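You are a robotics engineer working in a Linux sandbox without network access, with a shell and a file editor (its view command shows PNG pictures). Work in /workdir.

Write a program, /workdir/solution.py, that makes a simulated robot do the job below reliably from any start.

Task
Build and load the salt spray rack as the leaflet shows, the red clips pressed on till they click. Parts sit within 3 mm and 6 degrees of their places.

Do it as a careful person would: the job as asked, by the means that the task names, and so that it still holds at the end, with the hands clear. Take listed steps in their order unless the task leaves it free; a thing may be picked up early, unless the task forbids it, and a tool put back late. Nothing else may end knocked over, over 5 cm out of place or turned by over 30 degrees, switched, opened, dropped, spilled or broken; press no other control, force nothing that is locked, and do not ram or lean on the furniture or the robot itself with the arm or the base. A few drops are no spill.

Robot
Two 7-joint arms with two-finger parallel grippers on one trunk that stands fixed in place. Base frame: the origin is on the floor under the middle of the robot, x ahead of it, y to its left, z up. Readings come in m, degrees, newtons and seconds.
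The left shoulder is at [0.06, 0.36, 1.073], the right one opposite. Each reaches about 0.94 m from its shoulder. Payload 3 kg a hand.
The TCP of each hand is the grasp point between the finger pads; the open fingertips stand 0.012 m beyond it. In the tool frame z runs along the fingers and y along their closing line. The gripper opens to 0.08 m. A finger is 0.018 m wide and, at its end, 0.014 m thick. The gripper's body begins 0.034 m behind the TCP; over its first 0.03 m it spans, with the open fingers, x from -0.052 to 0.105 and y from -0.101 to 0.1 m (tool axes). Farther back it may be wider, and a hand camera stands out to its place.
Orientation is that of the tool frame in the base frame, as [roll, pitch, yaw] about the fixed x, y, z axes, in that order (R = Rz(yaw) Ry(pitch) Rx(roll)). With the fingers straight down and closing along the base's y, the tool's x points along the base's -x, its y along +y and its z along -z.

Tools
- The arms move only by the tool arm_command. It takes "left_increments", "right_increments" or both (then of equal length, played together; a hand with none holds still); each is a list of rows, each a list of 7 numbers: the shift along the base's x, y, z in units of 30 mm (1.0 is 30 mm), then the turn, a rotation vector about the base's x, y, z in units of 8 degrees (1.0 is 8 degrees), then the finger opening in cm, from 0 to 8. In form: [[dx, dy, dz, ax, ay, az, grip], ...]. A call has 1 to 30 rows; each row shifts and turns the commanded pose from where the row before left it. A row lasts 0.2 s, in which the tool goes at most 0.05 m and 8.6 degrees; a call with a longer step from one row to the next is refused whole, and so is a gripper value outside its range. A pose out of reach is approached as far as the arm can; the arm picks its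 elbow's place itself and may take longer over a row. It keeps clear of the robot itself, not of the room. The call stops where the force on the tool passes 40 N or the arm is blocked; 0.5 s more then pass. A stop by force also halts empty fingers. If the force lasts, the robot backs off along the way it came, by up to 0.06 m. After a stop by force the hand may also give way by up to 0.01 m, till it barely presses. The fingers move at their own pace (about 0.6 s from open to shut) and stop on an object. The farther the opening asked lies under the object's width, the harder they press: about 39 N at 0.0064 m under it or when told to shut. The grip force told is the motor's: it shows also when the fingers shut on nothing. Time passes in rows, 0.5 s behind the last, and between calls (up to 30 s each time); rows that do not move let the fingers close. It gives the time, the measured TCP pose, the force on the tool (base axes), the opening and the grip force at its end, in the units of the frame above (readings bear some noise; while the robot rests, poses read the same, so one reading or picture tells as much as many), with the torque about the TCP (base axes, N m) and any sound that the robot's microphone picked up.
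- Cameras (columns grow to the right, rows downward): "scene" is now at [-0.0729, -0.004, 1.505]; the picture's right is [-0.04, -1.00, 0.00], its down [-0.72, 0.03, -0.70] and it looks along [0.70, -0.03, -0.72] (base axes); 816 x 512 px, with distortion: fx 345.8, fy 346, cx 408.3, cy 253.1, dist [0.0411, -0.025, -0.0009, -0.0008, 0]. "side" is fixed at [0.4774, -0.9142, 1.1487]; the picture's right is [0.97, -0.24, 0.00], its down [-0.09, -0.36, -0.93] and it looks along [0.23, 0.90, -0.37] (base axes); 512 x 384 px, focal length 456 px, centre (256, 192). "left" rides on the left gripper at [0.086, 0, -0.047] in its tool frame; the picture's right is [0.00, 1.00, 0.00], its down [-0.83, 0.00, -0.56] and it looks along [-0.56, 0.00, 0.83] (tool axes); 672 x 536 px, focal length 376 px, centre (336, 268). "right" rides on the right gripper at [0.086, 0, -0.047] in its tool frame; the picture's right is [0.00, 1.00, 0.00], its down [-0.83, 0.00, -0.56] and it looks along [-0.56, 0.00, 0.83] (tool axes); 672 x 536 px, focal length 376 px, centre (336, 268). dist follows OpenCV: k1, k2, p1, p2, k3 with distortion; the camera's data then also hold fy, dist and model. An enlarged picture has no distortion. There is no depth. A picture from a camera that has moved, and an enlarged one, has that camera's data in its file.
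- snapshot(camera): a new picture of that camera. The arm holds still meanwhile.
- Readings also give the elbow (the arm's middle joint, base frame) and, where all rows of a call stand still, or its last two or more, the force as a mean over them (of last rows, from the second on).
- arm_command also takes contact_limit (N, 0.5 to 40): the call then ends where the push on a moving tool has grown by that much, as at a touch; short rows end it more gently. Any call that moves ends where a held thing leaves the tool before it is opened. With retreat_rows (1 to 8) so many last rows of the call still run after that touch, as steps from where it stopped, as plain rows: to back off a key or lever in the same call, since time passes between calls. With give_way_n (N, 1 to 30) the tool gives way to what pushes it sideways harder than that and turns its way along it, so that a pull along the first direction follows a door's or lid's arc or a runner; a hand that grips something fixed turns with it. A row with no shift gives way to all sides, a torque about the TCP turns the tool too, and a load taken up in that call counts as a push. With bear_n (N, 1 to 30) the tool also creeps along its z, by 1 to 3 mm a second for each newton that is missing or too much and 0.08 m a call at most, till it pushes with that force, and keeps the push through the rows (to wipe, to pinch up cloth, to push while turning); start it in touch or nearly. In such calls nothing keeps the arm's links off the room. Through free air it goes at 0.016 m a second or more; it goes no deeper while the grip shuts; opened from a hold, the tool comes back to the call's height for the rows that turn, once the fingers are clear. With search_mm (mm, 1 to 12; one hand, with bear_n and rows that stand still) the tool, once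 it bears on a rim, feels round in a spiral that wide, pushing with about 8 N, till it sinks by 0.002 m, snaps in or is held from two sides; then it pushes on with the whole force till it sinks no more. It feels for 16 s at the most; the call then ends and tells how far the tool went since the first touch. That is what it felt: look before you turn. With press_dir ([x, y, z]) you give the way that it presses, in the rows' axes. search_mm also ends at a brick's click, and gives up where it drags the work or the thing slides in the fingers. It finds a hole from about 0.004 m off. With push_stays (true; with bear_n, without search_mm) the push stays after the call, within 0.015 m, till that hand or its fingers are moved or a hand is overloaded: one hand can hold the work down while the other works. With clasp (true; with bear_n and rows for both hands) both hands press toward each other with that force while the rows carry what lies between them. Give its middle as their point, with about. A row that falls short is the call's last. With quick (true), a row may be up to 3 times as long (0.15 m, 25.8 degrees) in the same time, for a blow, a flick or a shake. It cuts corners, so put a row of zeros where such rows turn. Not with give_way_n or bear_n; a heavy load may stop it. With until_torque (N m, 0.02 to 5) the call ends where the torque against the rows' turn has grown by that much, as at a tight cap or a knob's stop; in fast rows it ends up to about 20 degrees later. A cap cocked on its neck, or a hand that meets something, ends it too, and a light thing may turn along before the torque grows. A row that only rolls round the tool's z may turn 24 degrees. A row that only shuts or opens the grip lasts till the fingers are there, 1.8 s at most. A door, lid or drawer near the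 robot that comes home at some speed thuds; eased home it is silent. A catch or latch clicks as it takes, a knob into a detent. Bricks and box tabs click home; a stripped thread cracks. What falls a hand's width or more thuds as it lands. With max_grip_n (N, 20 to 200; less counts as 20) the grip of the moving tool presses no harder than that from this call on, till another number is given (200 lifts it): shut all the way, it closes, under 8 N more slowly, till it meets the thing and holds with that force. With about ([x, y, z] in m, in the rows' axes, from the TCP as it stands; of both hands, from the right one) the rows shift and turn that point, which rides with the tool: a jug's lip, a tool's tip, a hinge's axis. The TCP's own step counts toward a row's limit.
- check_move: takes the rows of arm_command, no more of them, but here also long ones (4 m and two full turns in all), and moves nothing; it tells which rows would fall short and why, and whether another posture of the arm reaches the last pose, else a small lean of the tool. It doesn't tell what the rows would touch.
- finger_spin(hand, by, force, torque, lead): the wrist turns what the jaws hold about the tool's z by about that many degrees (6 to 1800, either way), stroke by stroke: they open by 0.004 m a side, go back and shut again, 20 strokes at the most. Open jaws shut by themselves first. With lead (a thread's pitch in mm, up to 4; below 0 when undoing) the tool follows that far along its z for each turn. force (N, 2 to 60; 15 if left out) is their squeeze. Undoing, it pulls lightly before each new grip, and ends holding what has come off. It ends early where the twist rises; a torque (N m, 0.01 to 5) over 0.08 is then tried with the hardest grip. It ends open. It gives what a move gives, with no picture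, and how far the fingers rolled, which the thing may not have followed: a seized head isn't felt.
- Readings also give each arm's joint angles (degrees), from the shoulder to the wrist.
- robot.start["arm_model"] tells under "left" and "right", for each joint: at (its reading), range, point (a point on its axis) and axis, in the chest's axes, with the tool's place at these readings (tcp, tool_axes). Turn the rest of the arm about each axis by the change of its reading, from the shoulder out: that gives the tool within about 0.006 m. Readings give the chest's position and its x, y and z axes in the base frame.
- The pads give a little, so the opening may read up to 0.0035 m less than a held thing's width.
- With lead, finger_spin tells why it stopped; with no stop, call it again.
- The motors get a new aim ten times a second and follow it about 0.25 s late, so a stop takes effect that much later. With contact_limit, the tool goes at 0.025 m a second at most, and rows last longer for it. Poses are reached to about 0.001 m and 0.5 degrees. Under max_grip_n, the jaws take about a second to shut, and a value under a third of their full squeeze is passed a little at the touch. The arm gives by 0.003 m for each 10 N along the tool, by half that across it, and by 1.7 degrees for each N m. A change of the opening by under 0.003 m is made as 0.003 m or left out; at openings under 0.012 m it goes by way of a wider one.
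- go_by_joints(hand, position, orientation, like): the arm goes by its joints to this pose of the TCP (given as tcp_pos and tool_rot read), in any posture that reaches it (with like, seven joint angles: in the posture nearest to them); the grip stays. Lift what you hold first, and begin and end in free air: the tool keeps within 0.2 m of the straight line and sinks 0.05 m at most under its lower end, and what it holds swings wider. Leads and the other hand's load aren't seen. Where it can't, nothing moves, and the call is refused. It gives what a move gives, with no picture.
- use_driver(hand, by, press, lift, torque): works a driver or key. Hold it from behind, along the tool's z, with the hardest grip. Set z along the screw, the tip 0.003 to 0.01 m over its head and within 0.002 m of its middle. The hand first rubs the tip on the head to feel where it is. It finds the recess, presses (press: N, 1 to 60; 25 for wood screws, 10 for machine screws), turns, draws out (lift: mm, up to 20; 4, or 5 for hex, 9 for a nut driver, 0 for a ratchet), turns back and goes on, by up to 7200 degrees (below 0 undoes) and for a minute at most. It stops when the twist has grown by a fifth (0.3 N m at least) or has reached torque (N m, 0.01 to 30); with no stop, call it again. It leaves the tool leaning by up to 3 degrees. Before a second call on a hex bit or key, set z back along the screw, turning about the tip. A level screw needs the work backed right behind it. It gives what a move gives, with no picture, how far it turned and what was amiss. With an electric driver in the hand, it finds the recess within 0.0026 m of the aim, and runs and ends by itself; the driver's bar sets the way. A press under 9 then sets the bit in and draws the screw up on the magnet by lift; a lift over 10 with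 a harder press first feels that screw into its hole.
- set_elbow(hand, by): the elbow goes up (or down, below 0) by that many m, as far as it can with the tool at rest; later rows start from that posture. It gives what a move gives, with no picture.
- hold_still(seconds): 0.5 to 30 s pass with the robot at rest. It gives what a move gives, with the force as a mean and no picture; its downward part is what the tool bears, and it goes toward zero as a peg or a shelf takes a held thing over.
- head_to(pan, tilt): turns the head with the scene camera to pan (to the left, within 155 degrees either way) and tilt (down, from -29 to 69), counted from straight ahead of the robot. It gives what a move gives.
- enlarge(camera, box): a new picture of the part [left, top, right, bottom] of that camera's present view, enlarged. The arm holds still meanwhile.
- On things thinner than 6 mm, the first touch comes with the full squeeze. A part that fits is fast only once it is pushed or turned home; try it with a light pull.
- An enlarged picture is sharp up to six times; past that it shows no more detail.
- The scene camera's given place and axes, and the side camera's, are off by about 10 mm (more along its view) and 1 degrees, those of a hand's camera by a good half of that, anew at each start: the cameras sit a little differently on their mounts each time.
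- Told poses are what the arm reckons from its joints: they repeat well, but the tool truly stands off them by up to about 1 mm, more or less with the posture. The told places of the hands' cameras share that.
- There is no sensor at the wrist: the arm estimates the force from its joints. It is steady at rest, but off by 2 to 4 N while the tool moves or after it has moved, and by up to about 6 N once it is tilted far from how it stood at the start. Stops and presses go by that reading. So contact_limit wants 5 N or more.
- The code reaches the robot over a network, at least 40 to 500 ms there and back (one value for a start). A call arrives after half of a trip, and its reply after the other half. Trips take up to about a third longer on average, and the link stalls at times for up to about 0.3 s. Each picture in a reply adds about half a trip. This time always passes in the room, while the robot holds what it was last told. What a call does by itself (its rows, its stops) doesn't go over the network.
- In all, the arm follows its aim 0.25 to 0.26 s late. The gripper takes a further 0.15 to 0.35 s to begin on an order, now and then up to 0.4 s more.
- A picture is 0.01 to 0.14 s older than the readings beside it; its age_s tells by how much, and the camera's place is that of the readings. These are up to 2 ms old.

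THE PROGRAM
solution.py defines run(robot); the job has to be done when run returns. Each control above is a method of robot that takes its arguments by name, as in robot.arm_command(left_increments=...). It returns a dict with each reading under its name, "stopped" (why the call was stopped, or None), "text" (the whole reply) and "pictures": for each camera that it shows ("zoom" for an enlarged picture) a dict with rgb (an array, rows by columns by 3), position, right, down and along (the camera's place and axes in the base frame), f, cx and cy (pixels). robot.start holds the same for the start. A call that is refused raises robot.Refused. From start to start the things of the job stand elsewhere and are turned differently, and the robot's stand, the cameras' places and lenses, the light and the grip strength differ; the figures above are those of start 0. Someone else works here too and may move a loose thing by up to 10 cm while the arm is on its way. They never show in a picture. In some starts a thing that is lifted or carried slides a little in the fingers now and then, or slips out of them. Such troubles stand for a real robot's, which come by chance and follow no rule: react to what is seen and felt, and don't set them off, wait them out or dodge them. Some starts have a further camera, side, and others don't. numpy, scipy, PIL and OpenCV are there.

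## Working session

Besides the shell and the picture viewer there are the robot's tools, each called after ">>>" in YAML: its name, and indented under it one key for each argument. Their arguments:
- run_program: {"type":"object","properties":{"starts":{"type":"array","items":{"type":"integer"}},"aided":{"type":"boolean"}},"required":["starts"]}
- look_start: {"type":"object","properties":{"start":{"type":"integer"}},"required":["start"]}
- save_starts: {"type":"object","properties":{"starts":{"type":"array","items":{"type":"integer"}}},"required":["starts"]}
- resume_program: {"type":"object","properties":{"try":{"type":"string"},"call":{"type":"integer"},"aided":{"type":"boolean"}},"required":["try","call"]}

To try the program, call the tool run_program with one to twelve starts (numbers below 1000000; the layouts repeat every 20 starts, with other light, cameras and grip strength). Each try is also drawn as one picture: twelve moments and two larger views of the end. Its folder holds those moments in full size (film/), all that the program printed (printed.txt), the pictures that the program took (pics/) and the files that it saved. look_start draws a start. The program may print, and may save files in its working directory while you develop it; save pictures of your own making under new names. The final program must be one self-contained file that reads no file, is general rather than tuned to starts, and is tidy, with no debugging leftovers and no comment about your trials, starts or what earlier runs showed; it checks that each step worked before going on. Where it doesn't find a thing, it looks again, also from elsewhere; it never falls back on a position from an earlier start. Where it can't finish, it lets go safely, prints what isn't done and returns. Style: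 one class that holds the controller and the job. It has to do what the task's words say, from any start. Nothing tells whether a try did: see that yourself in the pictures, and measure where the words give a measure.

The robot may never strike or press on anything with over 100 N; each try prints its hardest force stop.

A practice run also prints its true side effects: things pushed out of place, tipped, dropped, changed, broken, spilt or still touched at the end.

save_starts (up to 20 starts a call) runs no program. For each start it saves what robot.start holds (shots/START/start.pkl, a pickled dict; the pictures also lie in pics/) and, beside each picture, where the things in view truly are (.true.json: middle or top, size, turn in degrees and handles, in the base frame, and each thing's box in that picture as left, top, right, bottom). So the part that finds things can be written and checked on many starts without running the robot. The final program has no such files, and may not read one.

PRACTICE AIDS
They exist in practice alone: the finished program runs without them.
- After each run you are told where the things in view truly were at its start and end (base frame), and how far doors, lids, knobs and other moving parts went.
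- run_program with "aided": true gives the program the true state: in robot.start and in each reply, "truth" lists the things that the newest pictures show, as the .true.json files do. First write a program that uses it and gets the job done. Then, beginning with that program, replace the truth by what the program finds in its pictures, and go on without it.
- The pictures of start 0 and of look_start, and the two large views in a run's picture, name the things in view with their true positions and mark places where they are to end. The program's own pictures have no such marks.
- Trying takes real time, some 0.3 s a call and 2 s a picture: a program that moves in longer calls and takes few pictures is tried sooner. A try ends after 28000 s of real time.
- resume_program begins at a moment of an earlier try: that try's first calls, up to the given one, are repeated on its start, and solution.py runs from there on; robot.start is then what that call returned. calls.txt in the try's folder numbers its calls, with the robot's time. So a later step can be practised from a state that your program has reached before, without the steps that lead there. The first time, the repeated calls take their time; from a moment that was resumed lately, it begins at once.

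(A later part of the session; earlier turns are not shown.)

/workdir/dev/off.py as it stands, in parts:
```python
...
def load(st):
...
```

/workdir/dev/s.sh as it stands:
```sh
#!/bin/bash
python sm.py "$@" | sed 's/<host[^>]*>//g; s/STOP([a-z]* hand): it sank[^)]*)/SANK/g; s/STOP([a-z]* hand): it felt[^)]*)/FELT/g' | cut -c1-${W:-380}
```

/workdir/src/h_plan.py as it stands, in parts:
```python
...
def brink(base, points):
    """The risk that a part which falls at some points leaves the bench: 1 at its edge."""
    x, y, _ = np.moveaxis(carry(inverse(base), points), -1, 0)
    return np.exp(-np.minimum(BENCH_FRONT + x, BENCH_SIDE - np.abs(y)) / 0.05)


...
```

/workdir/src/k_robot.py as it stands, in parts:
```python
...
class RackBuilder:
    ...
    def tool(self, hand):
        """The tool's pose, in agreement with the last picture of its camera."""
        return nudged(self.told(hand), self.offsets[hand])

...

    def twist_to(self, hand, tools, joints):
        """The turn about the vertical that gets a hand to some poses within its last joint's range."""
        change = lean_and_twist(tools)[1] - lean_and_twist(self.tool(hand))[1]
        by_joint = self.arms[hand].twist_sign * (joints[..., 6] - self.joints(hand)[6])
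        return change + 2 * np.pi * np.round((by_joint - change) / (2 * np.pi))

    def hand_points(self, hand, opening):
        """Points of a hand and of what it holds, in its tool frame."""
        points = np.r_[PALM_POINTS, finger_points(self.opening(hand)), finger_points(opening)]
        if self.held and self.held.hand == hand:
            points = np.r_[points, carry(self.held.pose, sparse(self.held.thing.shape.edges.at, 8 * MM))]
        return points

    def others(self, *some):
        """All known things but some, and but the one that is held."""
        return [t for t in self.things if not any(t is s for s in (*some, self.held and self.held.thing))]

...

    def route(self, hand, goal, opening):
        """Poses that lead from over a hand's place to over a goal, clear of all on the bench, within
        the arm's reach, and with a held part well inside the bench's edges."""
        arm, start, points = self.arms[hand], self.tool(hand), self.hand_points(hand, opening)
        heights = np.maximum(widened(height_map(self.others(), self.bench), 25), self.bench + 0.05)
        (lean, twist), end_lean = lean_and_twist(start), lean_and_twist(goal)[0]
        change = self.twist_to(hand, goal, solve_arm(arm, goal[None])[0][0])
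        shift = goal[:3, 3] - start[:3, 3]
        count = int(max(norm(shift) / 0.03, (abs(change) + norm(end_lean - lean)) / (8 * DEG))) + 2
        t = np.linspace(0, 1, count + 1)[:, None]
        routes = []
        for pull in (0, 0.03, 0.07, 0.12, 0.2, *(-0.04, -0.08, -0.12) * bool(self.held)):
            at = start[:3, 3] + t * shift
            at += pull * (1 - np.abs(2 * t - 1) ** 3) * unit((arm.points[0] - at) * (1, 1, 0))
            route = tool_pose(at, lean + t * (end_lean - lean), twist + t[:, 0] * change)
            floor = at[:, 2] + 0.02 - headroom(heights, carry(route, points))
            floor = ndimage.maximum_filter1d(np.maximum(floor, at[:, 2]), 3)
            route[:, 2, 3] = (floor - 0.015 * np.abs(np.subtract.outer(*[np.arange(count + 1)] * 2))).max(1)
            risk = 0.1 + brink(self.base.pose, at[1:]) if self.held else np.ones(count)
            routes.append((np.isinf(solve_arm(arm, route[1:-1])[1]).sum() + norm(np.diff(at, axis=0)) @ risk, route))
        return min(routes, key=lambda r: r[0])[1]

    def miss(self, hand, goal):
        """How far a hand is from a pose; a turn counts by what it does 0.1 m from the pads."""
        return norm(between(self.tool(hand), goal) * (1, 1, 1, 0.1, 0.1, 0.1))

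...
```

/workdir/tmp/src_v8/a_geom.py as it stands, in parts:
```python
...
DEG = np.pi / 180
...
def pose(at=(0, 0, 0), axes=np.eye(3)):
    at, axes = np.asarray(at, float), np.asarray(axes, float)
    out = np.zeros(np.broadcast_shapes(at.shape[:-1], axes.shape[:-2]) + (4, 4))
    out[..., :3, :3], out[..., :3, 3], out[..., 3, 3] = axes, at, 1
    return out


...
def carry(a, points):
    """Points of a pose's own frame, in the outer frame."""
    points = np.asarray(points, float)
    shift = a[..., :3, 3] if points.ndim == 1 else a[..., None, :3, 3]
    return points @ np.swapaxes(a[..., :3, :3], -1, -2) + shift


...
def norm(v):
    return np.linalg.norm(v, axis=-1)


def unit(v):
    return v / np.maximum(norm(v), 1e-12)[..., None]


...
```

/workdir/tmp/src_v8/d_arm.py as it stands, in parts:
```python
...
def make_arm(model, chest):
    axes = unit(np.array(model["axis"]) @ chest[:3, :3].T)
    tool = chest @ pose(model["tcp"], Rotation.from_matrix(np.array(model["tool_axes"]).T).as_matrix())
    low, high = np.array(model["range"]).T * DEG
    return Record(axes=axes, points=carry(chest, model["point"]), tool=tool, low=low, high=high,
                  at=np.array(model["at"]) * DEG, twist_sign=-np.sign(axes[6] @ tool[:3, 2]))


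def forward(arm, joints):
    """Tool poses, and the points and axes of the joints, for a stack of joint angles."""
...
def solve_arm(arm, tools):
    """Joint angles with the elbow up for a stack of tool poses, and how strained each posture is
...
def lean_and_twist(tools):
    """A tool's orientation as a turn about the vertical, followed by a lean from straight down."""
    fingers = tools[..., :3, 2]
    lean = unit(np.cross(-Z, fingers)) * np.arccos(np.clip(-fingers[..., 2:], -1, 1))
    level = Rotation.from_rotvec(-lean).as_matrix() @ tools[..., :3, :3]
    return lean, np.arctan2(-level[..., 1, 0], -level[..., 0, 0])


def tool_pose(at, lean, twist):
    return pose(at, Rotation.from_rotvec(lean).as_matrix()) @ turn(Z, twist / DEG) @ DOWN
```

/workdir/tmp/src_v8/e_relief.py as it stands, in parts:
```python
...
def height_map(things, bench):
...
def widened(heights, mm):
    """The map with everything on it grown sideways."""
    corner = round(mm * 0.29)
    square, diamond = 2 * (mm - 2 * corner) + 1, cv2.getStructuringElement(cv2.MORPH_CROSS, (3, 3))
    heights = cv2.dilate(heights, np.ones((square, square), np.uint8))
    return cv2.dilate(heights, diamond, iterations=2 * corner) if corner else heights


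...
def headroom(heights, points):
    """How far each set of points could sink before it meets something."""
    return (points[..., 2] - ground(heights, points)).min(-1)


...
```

```bash
cd /workdir/dev; cat > t47.py <<'E'
import pickle,glob,numpy as np
exec(''.join(open(f).read() for f in sorted(glob.glob('/workdir/src/*.py'))))
d=pickle.load(open('/workdir/runs/031_start130/ck138.pkl','rb')); s=d['start0']
chest=pose(s["chest position"], np.array(s["chest axes"]).T)
arm=make_arm(s['arm_model']['right'],chest)
print(np.round(arm.low/DEG),np.round(arm.high/DEG))
J=np.array([[34,32,4,120,-96,28,-47],[-86,70,70,125,-28,26,-70],[-29,45,41,110,-90,6,-208]])*DEG
T=forward(arm,J)[0]
l,t=lean_and_twist(T); print(np.round(l/DEG),np.round(t/DEG))
print(np.round(solve_arm(arm,T)[0]/DEG))
for ch in ((t[1]-t[0])%(2*np.pi),(t[1]-t[0])%(2*np.pi)-2*np.pi):
  for dip in (0,0.8):
    u=np.linspace(0,1,13)[:,None]
    r=tool_pose(T[0,:3,3]+u*(T[1,:3,3]-T[0,:3,3])+[0,0,0.03],(l[0]+u*(l[1]-l[0]))*(1-dip*4*u*(1-u)),t[0]+u[:,0]*ch)
    j,c=solve_arm(arm,r); print(round(ch/DEG),dip); print(np.c_[np.round(j/DEG),np.round(c,1)])
E
OMP_NUM_THREADS=1 python t47.py
```

```text
[-164.  -99. -164.    6. -164.  -33. -209.] [164.  99. 164. 174. 164. 179. 119.]
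[[ -4. -39.   0.]
 [ 45. -24.   0.]
 [ 20. -33.   0.]] [173.  60. -69.]
[[  92.   51.  -48.  130.    8.   -6. -118.]
 [ -24.   25.    9.  120.   71.   49. -133.]
 [  -6.   34.   24.  122.    2.  -10.   77.]]
248 0
[[  94.    47.   -53.   131.    -4.    -4.  -110.     1.7]
 [  86.    41.   -45.   135.    17.   -11.  -155.     1.6]
 [  68.    33.   -29.   138.    28.   -18.  -195.     1.9]
 [  46.    27.   -13.   141.    22.   -22.  -221.     inf]
 [  26.    24.    -1.   143.     8.   -24.   122.     inf]
 [   6.    23.    11.   144.    -8.   -23.   106.     1.9]
 [ -21.    25.    30.   144.   -15.   -21.    82.     2. ]
 [ -49.    35.    60.   144.    18.   -16.    21.     3. ]
 [   0.    16.     8.   132.    96.    21.   -60.     1.9]
 [  -5.    16.     8.   131.    87.    28.   -76.     1.6]
 [ -12.    17.     7.   129.    80.    36.   -94.     1.4]
 [ -17.    19.     7.   126.    74.    44.  -112.     1.2]
 [ -23.    21.     7.   121.    69.    51.  -130.     1. ]]
248 0.8
[[ 9.40e+01  4.70e+01 -5.30e+01  1.31e+02 -4.00e+00 -4.00e+00 -1.10e+02
   1.70e+00]
 [ 7.30e+01  3.20e+01 -3.80e+01  1.33e+02 -1.70e+01 -1.00e+00 -1.34e+02
   1.00e+00]
 [ 4.50e+01  2.40e+01 -1.60e+01  1.33e+02 -2.10e+01  6.00e+00 -1.62e+02
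   3.00e-01]
 [ 3.00e+01  2.10e+01 -4.00e+00  1.33e+02 -1.00e+01  1.20e+01 -1.99e+02
   1.80e+00]
 [ 2.30e+01  1.90e+01  0.00e+00  1.32e+02 -2.00e+00  1.80e+01  1.29e+02
        inf]
 [ 1.80e+01  1.80e+01  1.00e+00  1.32e+02  2.00e+00  2.20e+01  1.02e+02
   7.00e-01]
 [ 1.40e+01  1.70e+01  1.00e+00  1.32e+02  4.00e+00  2.40e+01  7.50e+01
   0.00e+00]
 [ 1.00e+01  1.70e+01  2.00e+00  1.32e+02  8.00e+00  2.40e+01  4.70e+01
   0.00e+00]
 [ 4.00e+00  1.60e+01  3.00e+00  1.32e+02  1.50e+01  2.30e+01  1.60e+01
   1.00e-01]
 [-1.00e+00  1.60e+01  6.00e+00  1.32e+02  2.80e+01  2.30e+01 -1.90e+01
   2.00e-01]
 [-7.00e+00  1.60e+01  7.00e+00  1.30e+02  4.50e+01  2.60e+01 -5.90e+01
   4.00e-01]
 [-1.40e+01  1.70e+01  7.00e+00  1.26e+02  6.00e+01  3.60e+01 -9.70e+01
   8.00e-01]
 [-2.30e+01  2.10e+01  7.00e+00  1.21e+02  6.90e+01  5.10e+01 -1.30e+02
   1.00e+00]]
-112 0
[[  94.    47.   -53.   131.    -4.    -4.  -110.     1.7]
 [  86.    41.   -45.   135.    17.   -11.  -125.     1.6]
 [  68.    33.   -29.   138.    28.   -18.  -135.     1.6]
 [  46.    27.   -13.   141.    22.   -22.  -131.     1.8]
 [  26.    24.    -1.   143.     8.   -24.  -118.     1.9]
 [   6.    23.    11.   144.    -8.   -23.  -104.     1.9]
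 [ -21.    25.    30.   144.   -15.   -21.   -98.     2. ]
 [ -49.    35.    60.   144.    18.   -16.  -129.     3. ]
 [   0.    16.     8.   132.    96.    21.  -180.     1.9]
 [  -5.    16.     8.   131.    87.    28.  -166.     1.6]
 [ -12.    17.     7.   129.    80.    36.  -154.     1.4]
 [ -17.    19.     7.   126.    74.    44.  -142.     1.2]
 [ -23.    21.     7.   121.    69.    51.  -130.     1. ]]
-112 0.8
[[ 9.40e+01  4.70e+01 -5.30e+01  1.31e+02 -4.00e+00 -4.00e+00 -1.10e+02
   1.70e+00]
 [ 7.30e+01  3.20e+01 -3.80e+01  1.33e+02 -1.70e+01 -1.00e+00 -1.04e+02
   1.00e+00]
 [ 4.50e+01  2.40e+01 -1.60e+01  1.33e+02 -2.10e+01  6.00e+00 -1.02e+02
   3.00e-01]
 [ 3.00e+01  2.10e+01 -4.00e+00  1.33e+02 -1.00e+01  1.20e+01 -1.09e+02
   0.00e+00]
 [ 2.30e+01  1.90e+01  0.00e+00  1.32e+02 -2.00e+00  1.80e+01 -1.11e+02
   0.00e+00]
 [ 1.80e+01  1.80e+01  1.00e+00  1.32e+02  2.00e+00  2.20e+01 -1.08e+02
   0.00e+00]
 [ 1.40e+01  1.70e+01  1.00e+00  1.32e+02  4.00e+00  2.40e+01 -1.05e+02
   0.00e+00]
 [ 1.00e+01  1.70e+01  2.00e+00  1.32e+02  8.00e+00  2.40e+01 -1.03e+02
   0.00e+00]
 [ 4.00e+00  1.60e+01  3.00e+00  1.32e+02  1.50e+01  2.30e+01 -1.04e+02
   1.00e-01]
 [-1.00e+00  1.60e+01  6.00e+00  1.32e+02  2.80e+01  2.30e+01 -1.09e+02
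   2.00e-01]
 [-7.00e+00  1.60e+01  7.00e+00  1.30e+02  4.50e+01  2.60e+01 -1.19e+02
   4.00e-01]
 [-1.40e+01  1.80e+01  7.00e+00  1.26e+02  6.00e+01  3.60e+01 -1.27e+02
   8.00e-01]
 [-2.30e+01  2.10e+01  7.00e+00  1.21e+02  6.90e+01  5.10e+01 -1.30e+02
   1.00e+00]]
```

```bash
cd /workdir; cp -r src tmp/src_v9; python - <<'E'
p='src/k_robot.py'; s=open(p).read()
old=s[s.index("    def twist_to(self"):s.index("    def hand_points(self")]
new='''    def twist_to(self, hand, tools, joints):
        """The turns about the vertical that get a hand to some poses, the way round that its joints go."""
        change = lean_and_twist(tools)[1] - lean_and_twist(self.tool(hand))[1]
        passed = forward(self.arms[hand], np.linspace(self.joints(hand), joints, 10).reshape(-1, 7))[0]
        twists = np.unwrap(lean_and_twist(passed)[1].reshape(10, -1), axis=0)
        return change + 2 * np.pi * np.round((twists[-1] - twists[0] - change) / (2 * np.pi))

'''
s=s.replace(old,new)
old=s[s.index("    def route(self"):s.index("    def miss(self")]
new='''    def route(self, hand, goal, opening):
        """Poses that lead from over a hand's place to over a goal: clear of all on the bench, within
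        the arm's reach, with the wrist bent, and with a held part well inside the bench's edges."""
        arm, start, points = self.arms[hand], self.tool(hand), self.hand_points(hand, opening)
        heights = np.maximum(widened(height_map(self.others(), self.bench), 25), self.bench + 0.05)
        (lean, twist), end_lean = lean_and_twist(start), lean_and_twist(goal)[0]
        change, = self.twist_to(hand, goal[None], solve_arm(arm, goal[None])[0])
        shift, swing = goal[:3, 3] - start[:3, 3], end_lean - lean
        count = int(max(norm(shift) / 0.03, (abs(change) + norm(swing)) / (8 * DEG))) + 2
        t, routes = np.linspace(0, 1, count + 1)[:, None], []
        for pull, righting in product((0, 0.03, 0.07, 0.12, 0.2, *(-0.04, -0.08, -0.12) * bool(self.held)),
                                      (0, min(norm(swing), 0.8))):
            at = start[:3, 3] + t * shift
            at += pull * (1 - np.abs(2 * t - 1) ** 3) * unit((arm.points[0] - at) * (1, 1, 0))
            route = tool_pose(at, (lean + t * swing) * (1 - 4 * righting * t * (1 - t)), twist + t[:, 0] * change)
            floor = at[:, 2] + 0.02 - headroom(heights, carry(route, points))
            floor = ndimage.maximum_filter1d(np.maximum(floor, at[:, 2]), 3)
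            route[:, 2, 3] = (floor - 0.015 * np.abs(np.subtract.outer(*[np.arange(count + 1)] * 2))).max(1)
            joints, strain = solve_arm(arm, route[1:-1])
            risk = 0.1 + brink(self.base.pose, at[1:]) if self.held else np.ones(count)
            cost = np.isinf(strain).sum() + 0.02 * (joints[:, 5] < 10 * DEG).sum() + 0.001 * righting
            routes.append((cost + norm(np.diff(at, axis=0)) @ risk, route))
        return min(routes, key=lambda r: r[0])[1]

'''
s=s.replace(old,new)
open(p,'w').write(s)
E
grep -n "twist_sign" src/*.py; python dev/build.py tail_dev; cat tmp/cfg.json
```

```text
src/d_arm.py:12:                  at=np.array(model["at"]) * DEG, twist_sign=-np.sign(axes[6] @ tool[:3, 2]))
src/d_arm.py:35:    joints[:, 6] = arm.twist_sign * lean_and_twist(tools)[1]
{"resume":"/workdir/runs/031_start130/ck138.pkl","force":true,"stop":7}
```

>>> resume_program:
  try: "031_start130"
  call: 138

```text
start 130: the program ran to its end; ended at 492 s after 51 calls; force stops 0; side effects: none; picture: runs/033_start130/film.png
truly, at the start (base frame, m): rack cheek middle [0.643, 0.443, 0.785], turned -95.0 degrees; hanger bar middle [0.745, 0.347, 0.764], turned -95.0 degrees; rack cheek middle [0.637, 0.378, 0.785], turned -95.0 degrees; hanger bar middle [0.893, 0.356, 0.751], turned -10.0 degrees; zinc sample bolt middle [0.553, -0.061, 0.766], turned -136.0 degrees; zinc sample bolt middle [0.653, -0.339, 0.766], turned -35.0 degrees; passivated sample bolt middle [0.602, -0.168, 0.774], turned 159.0 degrees; passivated sample bolt middle [0.667, -0.107, 0.774], turned 55.0 degrees; oxide sample bolt middle [0.661, -0.173, 0.774], turned -179.0 degrees; oxide sample bolt middle [0.601, -0.242, 0.774], turned -44.0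 degrees; fog collector middle [0.735, -0.14, 0.778], turned -90.0 degrees; fog funnel middle [0.87, -0.16, 0.771], turned -52.0 degrees; reference panel middle [0.735, -0.278, 0.783], turned -90.0 degrees; locking clip middle [0.627, 0.319, 0.763], turned -95.0 degrees; locking clip middle [0.568, -0.004, 0.748], turned 84.0 degrees; specimen board middle [0.7, -0.21, 0.756], turned -90.0 degrees
truly, at the end (base frame, m): rack cheek middle [0.768, 0.135, 0.791], turned -90.0 degrees; hanger bar middle [0.743, 0.05, 0.822], turned -90.0 degrees; rack cheek middle [0.768, -0.035, 0.791], turned 90.0 degrees; hanger bar middle [0.794, 0.05, 0.822], turned -90.0 degrees; zinc sample bolt middle [0.795, 0.1, 0.81], turned -150.0 degrees; zinc sample bolt middle [0.653, -0.339, 0.766], turned -35.0 degrees; passivated sample bolt middle [0.602, -0.168, 0.774], turned 159.0 degrees; passivated sample bolt middle [0.667, -0.107, 0.774], turned 55.0 degrees; oxide sample bolt middle [0.661, -0.173, 0.774], turned -179.0 degrees; oxide sample bolt middle [0.601, -0.242, 0.774], turned -44.0 degrees; fog collector middle [0.735, -0.14, 0.778], turned -90.0 degrees; fog funnel middle [0.87, -0.16, 0.771], turned -52.0 degrees; reference panel middle [0.735, -0.278, 0.783], turned -90.0 degrees; locking clip middle [0.768, -0.035, 0.83], turned 90.0 degrees; locking clip middle [0.768, 0.135, 0.83], turned -90.0 degrees; frame board middle [0.7, 0.352, 0.751], turned -95.0 degrees
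STUCK stop
seated 7 of 15, calls 189, sim 492 s, real 154 s
```

```bash
cd /workdir; sed -n 1,32p runs/033_start130/log.txt | cut -c1-200; ls runs/031_start120/ck*; echo '{"resume":"/workdir/runs/031_start120/ck257.pkl","force":true}' > tmp/cfg.json; cd dev; W=300 ./s.sh 031_start120 all | tail -40
```

```text
CHECKPOINT 138
TAKE right clip cost 21.9 lean 40 give 0 lift 0.0 open 19 at [0.54  0.003 0.756]
  #139 367s arm_c l n=25  pos [0.4185, 0.4503, 1.0743] F [0.4, 0.1, -0.4] op 0.0234 gf 0.1 j [-30, -33, 14, 149, 9, 63, -82] |   
  #140 369s go_by r n=0 {'hand': 'right', 'position': [0.6298999999999999, -0.36, 1.0131], 'orientation': [180.0, 0.0, 120.00000000000001], 'like': [5.923165766245053e-05, 7.224890807291474, 0.0004099
  #141 376s arm_c r n=30  pos [0.5572, -0.0673, 0.8366] F [1.2, 1.8, 0.0] op 0.0184 gf 0.0 j [16, 25, 12, 127, -50, 20, -56] |   
  #142 378s arm_c r n=9  pos [0.5411, 0.0039, 0.8311] F [0.5, 2.8, -1.9] op 0.0184 gf 0.0 j [34, 28, 5, 121, -91, 29, -52] |   
  #143 380s arm_c r n=6  pos [0.5403, 0.0029, 0.7868] F [0.2, 3.2, -0.5] op 0.0184 gf 0.1 j [35, 34, 4, 118, -98, 29, -46] |   
  #144 look r off [-0.6 -0.6 -0. ] [-0.   0.1 -0. ]
   confirm clip share 0.93 moved [-0.8  0.   0.6] [-0.2  0.1  0. ]
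  #145 383s arm_c r n=8 {'contact_limit': 7} pos [0.5401, 0.0036, 0.7566] F [0.1, 2.5, -0.9] op 0.0184 gf 0.0 j [35, 39, 4, 116, -100, 29, -43] |   
  #146 385s arm_c r n=1 {'max_grip_n': 200} pos [0.54, 0.0035, 0.7567] F [0.1, 2.6, -0.9] op 0.0104 gf 42.3 j [35, 39, 4, 116, -100, 29, -43] |   
  #147 387s arm_c r n=10  pos [0.54, 0.0038, 0.807] F [0.5, 4.6, -0.7] op 0.0104 gf 42.1 j [34, 32, 4, 120, -94, 29, -50] |   
  #148 look r off [-0.6 -0.9 -0.1] [0.  0.1 0. ]
   held clip share 0.93 moved [-0.   0.3  0.3] [ 0.6 -0.8  0.3]
PUT  park cost 17.8 lean 51 give 0 lift 0.0 open 19 at [ 0.651 -0.42   0.812]
  #149 399s arm_c r n=30  pos [0.6512, -0.4194, 0.883] F [-0.2, 1.3, -0.9] op 0.0104 gf 41.6 j [-68, 39, 56, 124, 40, 30, -117] |   
  #150 401s arm_c r n=6  pos [0.6518, -0.4181, 0.8314] F [0.0, 1.8, -0.9] op 0.0104 gf 42.1 j [-65, 47, 52, 122, 39, 25, -121] |   
  #151 look r off [-0.3 -0.7 -0.2] [-0.   0.1  0. ]
   held clip share 0.93 moved [0.5 0.8 0.1] [ 1.1 -0.6 -0.9]
  #152 404s arm_c r n=9 {'contact_limit': 6} pos [0.6515, -0.4193, 0.8132] F [-1.2, 1.5, 0.5] op 0.0104 gf 42.5 j [-63, 49, 50, 121, 37, 25, -121] |   
  #153 406s arm_c r n=1  pos [0.6515, -0.4194, 0.8122] F [-1.2, 2.2, -1.3] op 0.0184 gf 0.1 j [-63, 49, 50, 121, 37, 25, -121] |   
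  #154 408s arm_c r n=5  pos [0.6515, -0.4199, 0.8571] F [-1.3, 2.3, -0.2] op 0.0184 gf 0.2 j [-66, 43, 53, 123, 38, 28, -118] |   
CHECKPOINT 154
TAKE right clip cost 3.7 lean 50 give 0 lift 0.0 open 24 at [ 0.659 -0.415  0.785]
  #155 414s arm_c r n=24  pos [0.6604, -0.4126, 0.8634] F [-0.4, -0.7, 1.8] op 0.0234 gf 0.0 j [-17, 59, 11, 60, 8, 108, 22] |   
  #156 415s arm_c r n=3  pos [0.659, -0.4143, 0.8549] F [1.3, -1.3, 1.7] op 0.0234 gf 0.0 j [-17, 59, 11, 61, 8, 107, 21] |   
  #157 look r off [-0.8 -0.7  0.1] [ 0.   0.1 -0. ]
   confirm clip share 0.87 moved [-0.1 -0.1  0.1] [0.  0.1 1.5]
  #158 420s arm_c r n=18 {'contact_limit': 7} pos [0.6602, -0.4137, 0.7849] F [1.2, -2.0, 1.1] op 0.0234 gf 0.0 j [-16, 68, 10, 56, 7, 105, 20] |   
  #159 422s arm_c r n=1 {'max_grip_n': 200} pos [0.6602, -0.4138, 0.785] F [1.3, -2.1, 1.2] op 0.0157 gf 41.4 j [-16, 68, 10, 56, 7, 105, 20] |   
  #160 425s arm_c r n=10  pos [0.6596, -0.4137, 0.8353] F [0.0, -2.6, 1.9] op 0.0157 gf 42.2 j [-17, 62, 11, 59, 7, 107, 20] |   
  #161 look r off [-0.7 -0.5  0.1] [-0.   0.1 -0.1]
runs/031_start120/ck113.pkl
runs/031_start120/ck128.pkl
runs/031_start120/ck139.pkl
runs/031_start120/ck151.pkl
runs/031_start120/ck165.pkl
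runs/031_start120/ck181.pkl
runs/031_start120/ck194.pkl
runs/031_start120/ck200.pkl
runs/031_start120/ck219.pkl
runs/031_start120/ck232.pkl
runs/031_start120/ck238.pkl
runs/031_start120/ck257.pkl
runs/031_start120/ck289.pkl
runs/031_start120/ck306.pkl
runs/031_start120/ck327.pkl
runs/031_start120/ck330.pkl
runs/031_start120/ck344.pkl
runs/031_start120/ck355.pkl
runs/031_start120/ck37.pkl
runs/031_start120/ck50.pkl
runs/031_start120/ck68.pkl
runs/031_start120/ck81.pkl
runs/031_start120/ck94.pkl
== 031_start120
 survey done, missing []
#37 r cheek c1.5 l20 (0.63,0.243) | seat l19
#50 l cheek c0.0 l0 (0.638,0.308) | seat l0 <base 0.85 2.0mm 0deg> short 12.7 short 11.7 short 0.9
#68 l bar c2.9 l30 (0.799,0.231) | seat l31 
#81 l bar c1.7 l10 (0.738,0.211) | seat l10  
#94 l clip c23.0 l30 (0.861,0.243) | park l29 (0.706,0.364) <held 0.37 0.6mm 1deg> SETBACK #104 the clip did not get down to the bench | park l60 (0.717,0.316) <held 0.92 16.6mm 1deg> SETBACK #107 the clip slid in the fingers | park l61 (0.718,0.231)
#113 l clip c7.5 l45 g4 (0.703,0.215) | seat l46 <base 0.82 1.8mm 0deg> short 2.9 snap(Fz 2.3)
#128 l clip c25.7 l0 (0.667,0.104) | park l0 (0.689,0.417)
#139 l clip c17.2 l40 (0.69,0.419) | park l51 (0.659,0.412)
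#151 l clip c4.0 l55 (0.654,0.403) | seat l34 snap(Fz 2.5)
#165 r zinc bolt c3.9 l15 (0.769,-0.295) | seat l14 <base 0.83 3.0mm 0deg>
#181 r yellow bolt c2.0 l5 (0.622,-0.22) | seat l5
#194 r black bolt c2.3 l15 (0.666,-0.278) LEFT@[0.6658, -0.2775, 0.8537] SETBACK #199 the black bolt did not come up
#200 <recheck funnel share 0.58> <recheck zinc bolt share 0.52> r black bolt c2.5 l15 (0.665,-0.277) | seat l15
#219 r yellow bolt c3.6 l10 (0.711,-0.191) | seat l10
#232 r black bolt c2.3 l15 (0.862,-0.391) LEFT@[0.8608, -0.3903, 0.8232] SETBACK #237 the black bolt did not come up
#238 <recheck zinc bolt share 0.45> r black bolt c3.7 l10 (0.862,-0.392) | seat l10
#257 r zinc bolt c18.4 l45 (0.609,-0.457) <held 0.71 3.5mm 15deg> | seat l34 short 16.7 short 16.7 short 14.5 SETBACK #271 the zinc bolt did not go in | seat l34 short 13.6 short 13.5 SANK short 5.4 SETBACK #279 the zinc bolt did not go in | park l37 (0.688,-0.48) <held 0.66 2.5mm 5deg> SETBACK #282
#289 l zinc bolt c14.5 l47 (0.602,-0.016) <confirm 0.72 2.4mm 1deg> <held 0.55 0.2mm 1deg> | seat l39 <held 0.51 0.1mm 1deg> SETBACK #299 the zinc bolt slid in the fingers | park l47 (0.682,0.391) <held 0.64 0.1mm 1deg>
#306 l zinc bolt c17.6 l37 (0.679,0.393) | seat l48 <held 0.65 4.3mm 24deg> SETBACK #314 the zinc bolt slid in the fingers | seat l24 <held 0.35 0.3mm 1deg> SETBACK #317 the zinc bolt slid in the fingers | park l25 (0.705,0.373) <held 0.64 4.4mm 5deg> SETBACK #321 the zinc bolt slid in the fingers |
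#327 l zinc bolt c4.1 l5 (0.694,0.369) <confirm 0.11 2.3mm 1deg> SETBACK #329 the zinc bolt is not where it was
#330 l zinc bolt c25.3 l26 (0.737,0.362) | seat l60 LEFT@[0.768, 0.2848, 0.8349] SETBACK #343 the hand was stopped on its way
#344 DRAG r zinc bolt cost 196 [ 0.633 -0.018  0.761] [-13. -15.   0.] l2 <confirm 0.40 2.0mm 2deg> SETBACK #354 the zinc bolt is not where it was
#355 STUCK no zinc bolt can be found and taken seated 11 of 15, calls 418, sim 1179 s, real 1423 s
```

```bash
cd /workdir; cat src/c_vision.py src/f_search.py
```

```text
# ---------------------------------------------------------------------------------------------
# Pictures: fitting the edges of a shape
# ---------------------------------------------------------------------------------------------

def make_view(picture, lens):
    """A picture with its camera's pose and the strength of its edges in every direction."""
    axes = np.array([picture["right"], picture["down"], picture["along"]]).T
    told = pose(picture["position"], Rotation.from_matrix(axes).as_matrix())
    rgb = cv2.GaussianBlur(picture["rgb"].astype(np.float32), (0, 0), 1.0)
    light = np.log(rgb + 40)
    gx, gy = (cv2.Sobel(light, cv2.CV_32F, *d, scale=1 / 8) for d in ((1, 0), (0, 1)))
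    slant = np.dstack([(gx * gx - gy * gy).sum(2), 2 * (gx * gy).sum(2)])
    noise = np.sqrt(np.percentile(norm(slant[::3, ::3]), 40))
    return Record(rgb=rgb.round().astype(np.uint8), slant=slant, faint=max(0.008, 3 * noise), fingers=[],
                  told=told, lens=lens, sway=Record(pose=np.eye(4)), camera=told @ lens.pose, f=picture["f"],
                  centre=np.array([picture["cx"], picture["cy"]]) - 0.5, size=np.array(rgb.shape[1::-1]))


def project(view, points):
    """Pixels and depths of points."""
    local = (points - view.camera[:3, 3]) @ view.camera[:3, :3]
    depth = np.maximum(local[..., 2], 0.01)
    return local[..., :2] / depth[..., None] * view.f + view.centre, depth


def in_frame(view, pixels, border=3):
    return ((pixels > border) & (pixels < view.size - 1 - border)).all(-1)


def sample(image, pixels):
    """Values of an image at a two-dimensional array of pixels; zero outside."""
    return cv2.remap(image, pixels.astype(np.float32), None, cv2.INTER_LINEAR)


def pick(image, pixels):
    """Values of an image at any array of pixels; zero outside."""
    flat = pixels.reshape(-1, 2)
    values = sample(image, np.resize(flat, (len(flat) // 2000 + 1, 2000, 2)))
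    return values.reshape(-1, *image.shape[2:])[:len(flat)].reshape(pixels.shape[:-1] + image.shape[2:])


def seen_edges(view, form, where, others=()):
    """The points on the edges of a shape that a view shows, with their normals in the picture."""
    edges, eye = form.edges, view.camera[:3, 3]
    sight = unit(carry(inverse(where), eye) - edges.at)
    c1, c2 = (sight * edges.n1).sum(1), (sight * edges.n2).sum(1)
    rim = c1 * c2 < 0
    keep = np.flatnonzero((rim | edges.sharp & (np.maximum(c1, c2) > 0.15))
                          & (np.abs((sight * edges.along).sum(1)) < 0.95))
    points = carry(where, edges.at[keep])
    show = in_frame(view, project(view, points)[0])
    show &= ~hidden(points, eye, [Record(shape=form, pose=where)], -0.03 * MM)
    show &= ~hidden(points, eye, others, 0.3 * MM) & ~hidden(points, eye, view.fingers, 1.2 * MM)
    keep, points = keep[show], points[show]
    pixels, depth = project(view, points)
    along = unit(project(view, points + 0.1 * MM * edges.along[keep] @ where[:3, :3].T)[0] - pixels)
    return Record(at=edges.at[keep], pixels=pixels, normal=along[:, ::-1] * (1, -1),
                  scale=view.f / depth, rim=rim[keep])


def find_edges(view, seen, reach):
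    """For each point, the strongest edges across it within reach: offsets in pixels, and trust."""
    span = int(np.clip(reach * seen.scale.mean(), 4, 90))
    steps = np.arange(-span, span + 1)
    nx, ny = seen.normal.T[:, :, None]
    line = seen.pixels[:, None] + steps[:, None] * seen.normal[:, None]
    side = (seen.normal[:, ::-1] * (1, -1))[:, None]
    slant = np.mean([sample(view.slant, line + k * side) for k in (-2, 0, 2)], 0)
    power = np.sqrt(np.maximum(slant[..., 0] * (nx * nx - ny * ny) + slant[..., 1] * 2 * nx * ny, 0))
    before, here, after = power[:, :-2], power[:, 1:-1], power[:, 2:]
    peaks = np.where((here >= before) & (here > after) & (here > view.faint), here, 0)
    best = np.argsort(-peaks, 1)[:, :5]
    before, here, after, peaks = (np.take_along_axis(a, best, 1) for a in (before, here, after, peaks))
    offsets = steps[1:-1][best] + (after - before) / np.maximum(4 * here - 2 * before - 2 * after, 1e-9)
    return np.where(peaks > 0, offsets, 1e3), peaks / (peaks + 4 * view.faint)


def edge_terms(view, seen, found, where, blur):
    """Residuals of a shape's edge points, their weights, and how they follow a shift of the points."""
    offsets, trust = found
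    points = carry(where, seen.at)
    pixels, depth = project(view, points)
    misses = offsets - ((pixels - seen.pixels) * seen.normal).sum(1)[:, None]
    sigma = np.maximum(blur * seen.scale, 0.8)
    votes = trust * np.exp(-0.5 * (misses / sigma[:, None]) ** 2)
    best = votes.argmax(1)[:, None]
    miss, vote = (np.take_along_axis(a, best, 1)[:, 0] for a in (misses, votes))
    pull = np.c_[seen.normal * view.f, -((pixels - view.centre) * seen.normal).sum(1)] / depth[:, None]
    return points, miss, vote / (votes.sum(1) + 0.15) / sigma ** 2, pull @ view.camera[:3, :3].T


def fit(views, form, start, reach, others=(), slack=None, about=None):
    """The pose near start at which a shape's edges best meet those of the views.

    slack holds the expected errors of start, as a shift and a turn in the frame about, or in its
    own. Returns the pose and the share of the visible edges that the pictures confirm."""
    slack = np.repeat([2 * reach, 0.3], 3) if slack is None else np.asarray(slack)
    about, lever = start if about is None else about, np.eye(6)
    lever[:3, 3:] = np.cross(np.eye(3), start[:3, 3] - about[:3, 3])
    hold = np.kron(np.eye(2), about[:3, :3].T) @ lever / slack[:, None]
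    where = start
    while True:
        looks = [(v, seen_edges(v, form, where, others)) for v in views]
        looks = [(v, s, find_edges(v, s, reach)) for v, s in looks if len(s.at) > 5]
        if not looks:
            return start, 0.0
        for blur in reach * np.array([0.6, 0.5, 0.4, 0.3, 0.25]):
            matrix, vector = hold.T @ hold, hold.T @ hold @ between(where, start)
            for view, seen, found in looks:
                points, miss, weight, pull = edge_terms(view, seen, found, where, blur)
                slope = np.c_[pull, np.cross(points - where[:3, 3], pull)]
                weight = weight * min(1, 40 / len(weight))
                matrix += slope.T @ (slope * weight[:, None])
                vector += slope.T @ (miss * weight)
            where = nudged(where, np.linalg.solve(matrix, vector))
        if reach < 1.5 * MM:
            return where, support(views, form, where, others)
        reach *= 0.55


def support(views, form, where, others=()):
    """The share of a shape's visible edges that have an edge of the picture right beside them."""
    hits, count = 0, 0
    for view in views:
        seen = seen_edges(view, form, where, others)
        if len(seen.at) > 5:
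            offsets, _ = find_edges(view, seen, 1.5 * MM)
            weight = np.where(seen.rim, 1, 0.4)
            hits += weight @ (np.abs(offsets).min(1) < np.maximum(0.7 * MM * seen.scale, 1.2))
            count += weight.sum()
    return hits / (count + 10)


def adjust(views, things, reaches, pad_views=()):
    """Moves some level things, the cameras on their mounts and each single view a little,
    till the things' edges meet those of the views and the pads' edges those of the pad views."""
    pads = Record(shape=OPEN_PADS, pose=np.eye(4))
    pairs = [(v, t, [o for o in things if o is not t]) for v, t in product(views, things)
             if norm(v.told[:3, 3] - t.pose[:3, 3]) < 0.6] + [(v, pads, []) for v in pad_views]
    unknowns = {id(t): (t, t.pose, (0.05, 0.05, 0.01, 1e-4, 1e-4, 0.3)) for t in things}
    for view in views:
        unknowns[id(view.lens)] = view.lens, np.eye(4), np.repeat([6 * MM, 0.7 * DEG], 3)
        unknowns[id(view.sway)] = view.sway, np.eye(4), np.repeat([0.6 * MM, 0.1 * DEG], 3)
    slots = {key: 6 * i + np.arange(6) for i, key in enumerate(unknowns)}
    hold = np.concatenate([slack for _, _, slack in unknowns.values()]) ** -2
    for reach in np.array(reaches) * MM:
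        looks = [(v, t, seen_edges(v, t.shape, t.pose, others)) for v, t, others in pairs]
        looks = [(v, t, s, find_edges(v, s, reach)) for v, t, s in looks if len(s.at) > 5]
        for blur in reach * np.array([0.6, 0.45, 0.35, 0.25]):
            matrix = np.diag(hold)
            vector = hold * np.concatenate([between(u.pose, start) for u, start, _ in unknowns.values()])
            for view, thing, seen, found in looks:
                points, miss, weight, pull = edge_terms(view, seen, found, thing.pose, blur / (4 if thing is pads else 1))
                by_thing = np.c_[pull, np.cross(points - thing.pose[:3, 3], pull)]
                by_camera = -np.c_[pull @ view.told[:3, :3], np.cross(points - view.camera[:3, 3], pull) @ view.told[:3, :3]]
                moved = [(u, s) for u, s in ((thing, by_thing), (view.lens, by_camera), (view.sway, by_camera)) if id(u) in slots]
                columns, slope = np.concatenate([slots[id(u)] for u, _ in moved]), np.hstack([s for _, s in moved])
                weight = weight * min(1, 40 / len(weight))
                matrix[np.ix_(columns, columns)] += slope.T @ (slope * weight[:, None])
                vector[columns] += slope.T @ (miss * weight)
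            for (unknown, _, _), step in zip(unknowns.values(), np.linalg.solve(matrix, vector).reshape(-1, 6)):
                unknown.pose = nudged(unknown.pose, step)
            for view in [*views, *pad_views]:
                view.camera = view.told @ view.lens.pose @ view.sway.pose


def pad_view(views):
    """What one camera's views with the fingers wide open have in common, in the tool's frame.
    Shifts the camera on its mount to where the pads fit it best."""
    lens = views[0].lens
    view = Record(**{**vars(views[0]), "slant": np.median([v.slant for v in views], 0), "fingers": [],
                     "told": CAMERA, "camera": CAMERA @ lens.pose, "sway": Record(pose=np.eye(4))})
    seen = seen_edges(view, OPEN_PADS, np.eye(4))
    shifts = np.mgrid[-5:5:0.4, -3:3:0.3, -6:6:0.4].reshape(3, -1).T * MM
    nx, ny = seen.normal[::2].T
    slant = pick(view.slant, project(view, seen.at[::2] - shifts[:, None])[0])
    power = np.sqrt(np.maximum(slant[..., 0] * (nx * nx - ny * ny) + slant[..., 1] * 2 * nx * ny, 0))
    lens.pose = pose(shifts[(power / (power + 0.05)).mean(1).argmax()] @ CAMERA[:3, :3]) @ lens.pose
    for each in [view, *views]:
        each.camera = each.told @ lens.pose @ each.sway.pose
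    return view


# ---------------------------------------------------------------------------------------------
# Searching pictures for a thing whose pose is not known
# ---------------------------------------------------------------------------------------------

# Hue and its leeway in degrees, then the ranges of strength and of lightness against the grey base.
COLOURS = dict(red=(-8, 25, (0.3, 9), (-9, 9)), orange=(-48, 17, (0.6, 9), (-9, 9)),
               yellow=(-80, 13, (0.45, 9), (-9, 9)), wood=(-56, 22, (0.2, 0.6), (-9, 9)),
               blue=(128, 40, (0.15, 9), (-9, 9)), green=(-148, 35, (0.18, 9), (-9, 9)),
               grey=(0, 999, (-1, 0.17), (-0.6, 9)), white=(0, 999, (-1, 0.19), (0.2, 9)),
               black=(0, 999, (-1, 0.33), (-9, -0.5)), cream=(-45, 35, (0.02, 0.22), (-0.5, 9)),
               mirror=(-56, 130, (-1, 0.6), (-1.1, 9)), steel=(0, 999, (-1, 0.24), (-0.55, 9)))
LEVEL = np.array([1, 1, 0, 0, 0, 1])


def tint(view, colour):
    """How well each pixel of a view shows a colour, from 0 to 1."""
    r, g, b = (np.log(view.rgb.astype(np.float32) + 12) - np.log(view.lens.grey + 12).astype(np.float32)).transpose(2, 0, 1)
    hue, leeway, strength, lightness = COLOURS[colour]
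    off = np.abs((np.arctan2(b - g, r - g) / DEG - hue + 180) % 360 - 180)
    s, light = np.hypot(r - g, b - g), np.maximum(np.maximum(r, g), b)
    margins = (leeway - off) / 8, (s - strength[0]) / 0.08, (strength[1] - s) / 0.08, \
        (light - lightness[0]) / 0.2, (lightness[1] - light) / 0.2
    return np.clip(np.min(margins, 0) + 0.5, 0, 1).astype(np.float32)


def cover(view, things, grow):
    """The pixels in which a view shows some things, grown by a few."""
    mask = np.zeros(view.rgb.shape[:2], np.uint8)
    for thing in things:
        for piece in thing.shape.pieces:
            pixels = project(view, carry(thing.pose, piece.faces.reshape(-1, 3)))[0]
            cv2.fillConvexPoly(mask, cv2.convexHull(np.rint(pixels).astype(np.int32)), 1)
    return cv2.dilate(mask, np.ones((2 * grow + 1,) * 2, np.uint8))


def without(view, things):
    """A view with the edges of some known things wiped out."""
    mask = np.zeros(view.rgb.shape[:2], np.uint8)
    for thing in things:
        seen = seen_edges(view, thing.shape, thing.pose, [t for t in things if t is not thing])
        half = seen.normal[:, ::-1] * (1, -1) * (thing.shape.step / 2 * seen.scale)[:, None]
        cv2.polylines(mask, np.rint(np.stack([seen.pixels - half, seen.pixels + half], 1)).astype(np.int32), False, 1, 4)
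    return Record(**{**vars(view), "slant": view.slant * (1 - mask)[..., None]})


def clues(view, colour, known, blur):
    """What a view shows beside some known things: a colour, the run of its edges, their nearness.
    Bright steel is as grey as the bench: it counts only near edges, and black counts against it."""
    lines = view.slant / (norm(view.slant)[..., None] + (2.5 * view.faint) ** 2)
    near = cv2.dilate(norm(lines), np.ones((8 * blur + 3,) * 2, np.uint8))
    shade = tint(view, colour) * near - tint(view, "black") if colour == "steel" else tint(view, colour)
    layers = np.dstack([shade, 1.6 * blur * cv2.GaussianBlur(lines, (0, 0), 1.5 * blur), near])
    free = 1 - (cover(view, view.fingers, 10) | cover(view, known, 1)).astype(np.float32)
    return Record(view=view, layers=layers * free[..., None], free=free)


def likeness(evidence, form, poses):
    """How well each of many poses of a shape agrees with the views in its colour and in its edges."""
    edges = form.edges
    some = np.random.default_rng(0).permutation(len(edges.at))[:260]
    at, along, n1, n2, sharp = (a[some] for a in (edges.at, edges.along, edges.n1, edges.n2, edges.sharp))
    points, ahead, skin = carry(poses, at), carry(poses, at + 0.1 * MM * along), carry(poses, form.skin[:40])
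    sums = np.zeros((4, len(poses)))
    for clue in evidence:
        pixels = project(clue.view, skin)[0]
        sums[:2] += pick(clue.layers, pixels)[..., 0].sum(1), pick(clue.free, pixels).sum(1)
        eye = carry(inverse(poses), clue.view.camera[:3, 3])
        c1, c2 = eye @ n1.T - (at * n1).sum(1), eye @ n2.T - (at * n2).sum(1)
        shown = np.nonzero((c1 * c2 < 0) | sharp & (np.minimum(c1, c2) > 0))
        pixels = project(clue.view, points[shown])[0]
        dx, dy = unit(project(clue.view, ahead[shown])[0] - pixels).T
        weight, seen = np.where(c1[shown] * c2[shown] < 0, 1, 0.4), pick(clue.layers, pixels)
        agree = np.minimum(seen[:, 1] * (dy * dy - dx * dx) - seen[:, 2] * 2 * dx * dy, 1.2)
        sums[2:] += [np.bincount(shown[0], weight * a, len(poses)) for a in (agree, pick(clue.free, pixels))]
    return sums[0] / (sums[1] + 20), sums[2] / (sums[3] + 20)


def heat_map(evidence, grid):
    """How well the views agree on the colour, with edges near, at the points of a grid."""
    votes, voters = 0, 0
    for clue in evidence:
        pixels = project(clue.view, grid)[0]
        votes += pick(clue.layers[..., 0].clip(0) * clue.layers[..., 3], pixels)
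        voters += pick(clue.free, pixels)
    return ndimage.gaussian_filter((votes / (voters + 0.7)) ** 4, 0.7)


def best_guess(evidence, kind, spot, bench):
    """The likeliest pose of a kind of thing that takes in a spot, bred from random ones."""
    form, count = kind.shape, 1200
    free = LEVEL if kind.fixture else np.ones(6)
    size, middle = norm(form.high - form.low), (form.high + form.low) / 2
    flips = pose(middle) @ (turn(Z, [90, 180, 270]) if kind.fixture else turn(np.eye(3), 180)) @ pose(-middle)
    lean = RANDOM.normal(0, 20, count) * (RANDOM.random(count) < 0.3) * free[3]
    poses = turn(Z, RANDOM.uniform(0, 360, count)) @ turn(X, lean) @ turn(Z, RANDOM.uniform(0, 360, count)) \
        @ kind.rests[RANDOM.integers(len(kind.rests), size=count)]
    inside = form.skin[RANDOM.integers(len(form.skin), size=count)]
    poses = pose(spot + RANDOM.normal(0, 3 * MM, (count, 3))) @ poses @ pose(-inside)
    height = lowest(form, poses) - bench
    poses[:, 2, 3] += np.clip(height, 0, 0.1 * free[2]) * (RANDOM.random(count) < 0.7) - height
    for spread in (0.12, 0.08, 0.06, 0.04, 0.03, 0.02, 0.01):
        best = poses[np.argsort(-np.add(*likeness(evidence, form, poses)))[:20]]
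        steps = RANDOM.normal(0, spread, (200, 6)) * free * np.r_[0.3 * (form.high - form.low) + 0.3 * size, 2, 2, 2]
        steps *= RANDOM.random((200, 6)) < 0.45
        moves = pose(middle + steps[:, :3], Rotation.from_rotvec(steps[:, 3:]).as_matrix()) @ pose(-middle)
        poses = np.concatenate([best, np.repeat(best, 10, 0) @ moves, *(best[:6, None] @ flips)])
        poses[:, 2, 3] += np.maximum(0, bench - lowest(form, poses))
    return poses[np.add(*likeness(evidence, form, poses)).argmax()]


def standing_guesses(evidence, form, grid):
    """The likeliest of the places of a grid for a round thing that stands upright."""
    heat = sum(heat_map(evidence, grid + share * form.high[2] * Z) for share in (0.5, 0.95))
    spots = grid.reshape(-1, 3)[np.argsort(-heat.ravel())[:1500]]
    scores = np.add(*likeness(evidence, form, pose(spots)))
    for _ in range(4):
        best = spots[scores.argmax()]
        scores[norm(spots - best) < 0.015] = -1
        yield pose(best)


def levelled(kind, where):
    """A part's pose, tipped into the nearest of the ways it can lie, on the same ground."""
    ups = (kind.rests[:, None] @ kind.twins)[..., 2, :3].reshape(-1, 3) @ where[:3, :3].T
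    up, middle = ups[ups[:, 2].argmax()], carry(where, (kind.shape.low + kind.shape.high) / 2)
    tipped = pose(middle) @ turn(unit(np.cross(up, Z)), np.arccos(min(up[2], 1)) / DEG) @ pose(-middle) @ where
    return pose(Z * (lowest(kind.shape, where) - lowest(kind.shape, tipped))) @ tipped


def polish(views, kind, guess, others):
    """Fits a part from a guess, and from the poses that it is easily mistaken for. Returns the
    best pose and its support."""
    first = fit(views, kind.shape, guess, 3 * MM, others)
    starts = [levelled(kind, first[0]), *(first[0] @ other for other in kind.lookalikes)]
    fits = [first] + [fit(views, kind.shape, s, 3 * MM, others) for s in starts if norm(between(s, first[0])) > 0.004]
    return max(fits, key=lambda f: f[1] + 0.02 * f[0][2, 2])


def settled(kind, where, heights):
    """A part's pose, put exactly flat on the ground under it if it nearly lies so."""
    flat = levelled(kind, where)
    points = carry(flat, kind.shape.edges.at)
    flat[2, 3] -= headroom(heights, points[points[:, 2] < points[:, 2].min() + 0.5 * MM])
    apart = norm(carry(flat, kind.shape.corners) - carry(where, kind.shape.corners)).max()
    return flat if apart < 2.5 * MM else where
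```

```bash
cd /workdir/dev; cat t41.py; cat t42.py; cat t25.py
```

```text
"""zinc search on survey views: t41.py colour runs..."""
from ck import *
import time
ZINC.colour=sys.argv[1]
if len(sys.argv[1].split(':'))>1:
    a=sys.argv[1].split(':'); ZINC.colour='steel'; COLOURS['steel']=(0,999,(-1,float(a[1])),(float(a[2]),9))
tot=[]
for r in sys.argv[2:]:
  for run in sorted(glob.glob(f'/workdir/runs/{r}*')):
    name=run.split('/')[-1]; n=min(int(os.path.basename(f)[2:-4]) for f in glob.glob(run+'/ck*.pkl')); b=fromck(name,n)
    ns=sorted(k for k in (int(os.path.basename(f)[1:-4]) for f in glob.glob(run+'/v*.pkl')) if k<=n)[:16]
    views=[]
    for k in ns:
        v,d,_,_=getview(run,k); v.lens=b.lenses[d['hand']]; v.camera=v.told@v.lens.pose; views.append(v)
    true=b.of_kind(ZINC); b.things=[t for t in b.things if t.kind is not ZINC]
    views=[without(v,b.things) for v in views]; b.missing=lambda k:1
    c=list(b.candidates(ZINC,views,[t for t in b.things if t.kind.blocks_view]))
    hit=lambda t,w: norm(carry(t.pose,[[0,0,0],[0,0,.05]])-carry(w,[[0,0,0],[0,0,.05]])).max()<3*MM
    best=[max([s for s,w in c if hit(t,w)],default=0) for t in true]; false=max([s for s,w in c if not any(hit(t,w) for t in true)],default=0)
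    tot.append((min(best),false)); print(name[-3:],'%s/%.2f'%(','.join('%.2f%s'%(x,'L'*int(t.pose[2,2]<.9)) for x,t in zip(best,true)),false),end='  ',flush=True)
tot=np.array(tot); print('\n',sys.argv[1],'mean true %.3f min %.2f; false mean %.2f max %.2f'%(tot[:,0].mean(),tot[:,0].min(),tot[:,1].mean(),tot[:,1].max()))
from ck import *
ims=[]
for name in sys.argv[1:]:
    run=rundir(name); n=min(int(os.path.basename(f)[2:-4]) for f in glob.glob(run+'/ck*.pkl')); b=fromck(name,n)
    ns=sorted(k for k in (int(os.path.basename(f)[1:-4]) for f in glob.glob(run+'/v*.pkl')) if k<=n)[:16]
    views=[]
    for k in ns:
        v,d,_,_=getview(run,k); v.lens=b.lenses[d['hand']]; v.camera=v.told@v.lens.pose; views.append(v)
    t=[t for t in b.of_kind(ZINC) if t.pose[2,2]<0.9][0]; b.things=[t for t in b.things if t.kind is not ZINC]
    views=[without(v,b.things) for v in views]; m=middle_of(t)
    ev=[clues(v,'steel',[t for t in b.things if t.kind.blocks_view],1) for v in views]
    spots=list(islice(b.hot_spots(ev,0.006,0.022),40)); ranks=[i for i,s in enumerate(spots) if gaps(s,[t],0.02)<0.006]; print(name,np.round(m,3),'ranks',ranks)
    near=[c for c in ev if in_frame(c.view,project(c.view,m)[0]) and norm(c.view.camera[:3,3]-m)<0.55]
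    print(' true',np.round(likeness(near,BOLT,t.pose[None]),2).ravel(),[round(float(support([c.view],BOLT,t.pose,b.things)),2) for c in near])
    for i in range(6):
        g=best_guess(near,ZINC,spots[ranks[0]],b.bench); w,s=polish([c.view for c in near],ZINC,g,b.things); print('  ',np.round(likeness(near,BOLT,g[None]),2).ravel(),np.round((carry(g,26*MM*Z)-m)*1000),round(g[:3,2]@t.pose[:3,2],2),'%.2f'%s)
    row=[]
    for c in near[-6:]:
        p=project(c.view,m)[0].astype(int)+100; im=cv2.copyMakeBorder(c.view.raw[...,::-1].copy(),100,100,100,100,0)
        row.append(cv2.resize(im[p[1]-45:p[1]+45,p[0]-45:p[0]+45],(240,240),interpolation=cv2.INTER_CUBIC))
    ims.append(np.hstack(row+[row[0]*0]*(6-len(row))))
cv2.imwrite('/workdir/tmp/a.png',np.vstack(ims))
"""t25.py RUN ck kind n... : candidates for a kind in logged views"""
from ck import *
import time
r,ck,name=sys.argv[1:4]; b=fromck(r,int(ck)); run=rundir(r)
views=[getview(run,int(n))[0] for n in sys.argv[4:]]
kind=KINDS[name]; b.things=[t for t in b.things if t.kind is not kind or t.seat is not None]
views=[without(v,b.things) for v in views]; t0=time.time()
for score,where in b.candidates(kind,views,[t for t in b.things if t.kind.blocks_view and (t.kind.fixture or os.environ.get("M"))]):
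    print('%.2f'%score,np.round(carry(where,(kind.shape.low+kind.shape.high)/2),3),np.round(where[:3,2],2),'%.0fs'%(time.time()-t0))
```

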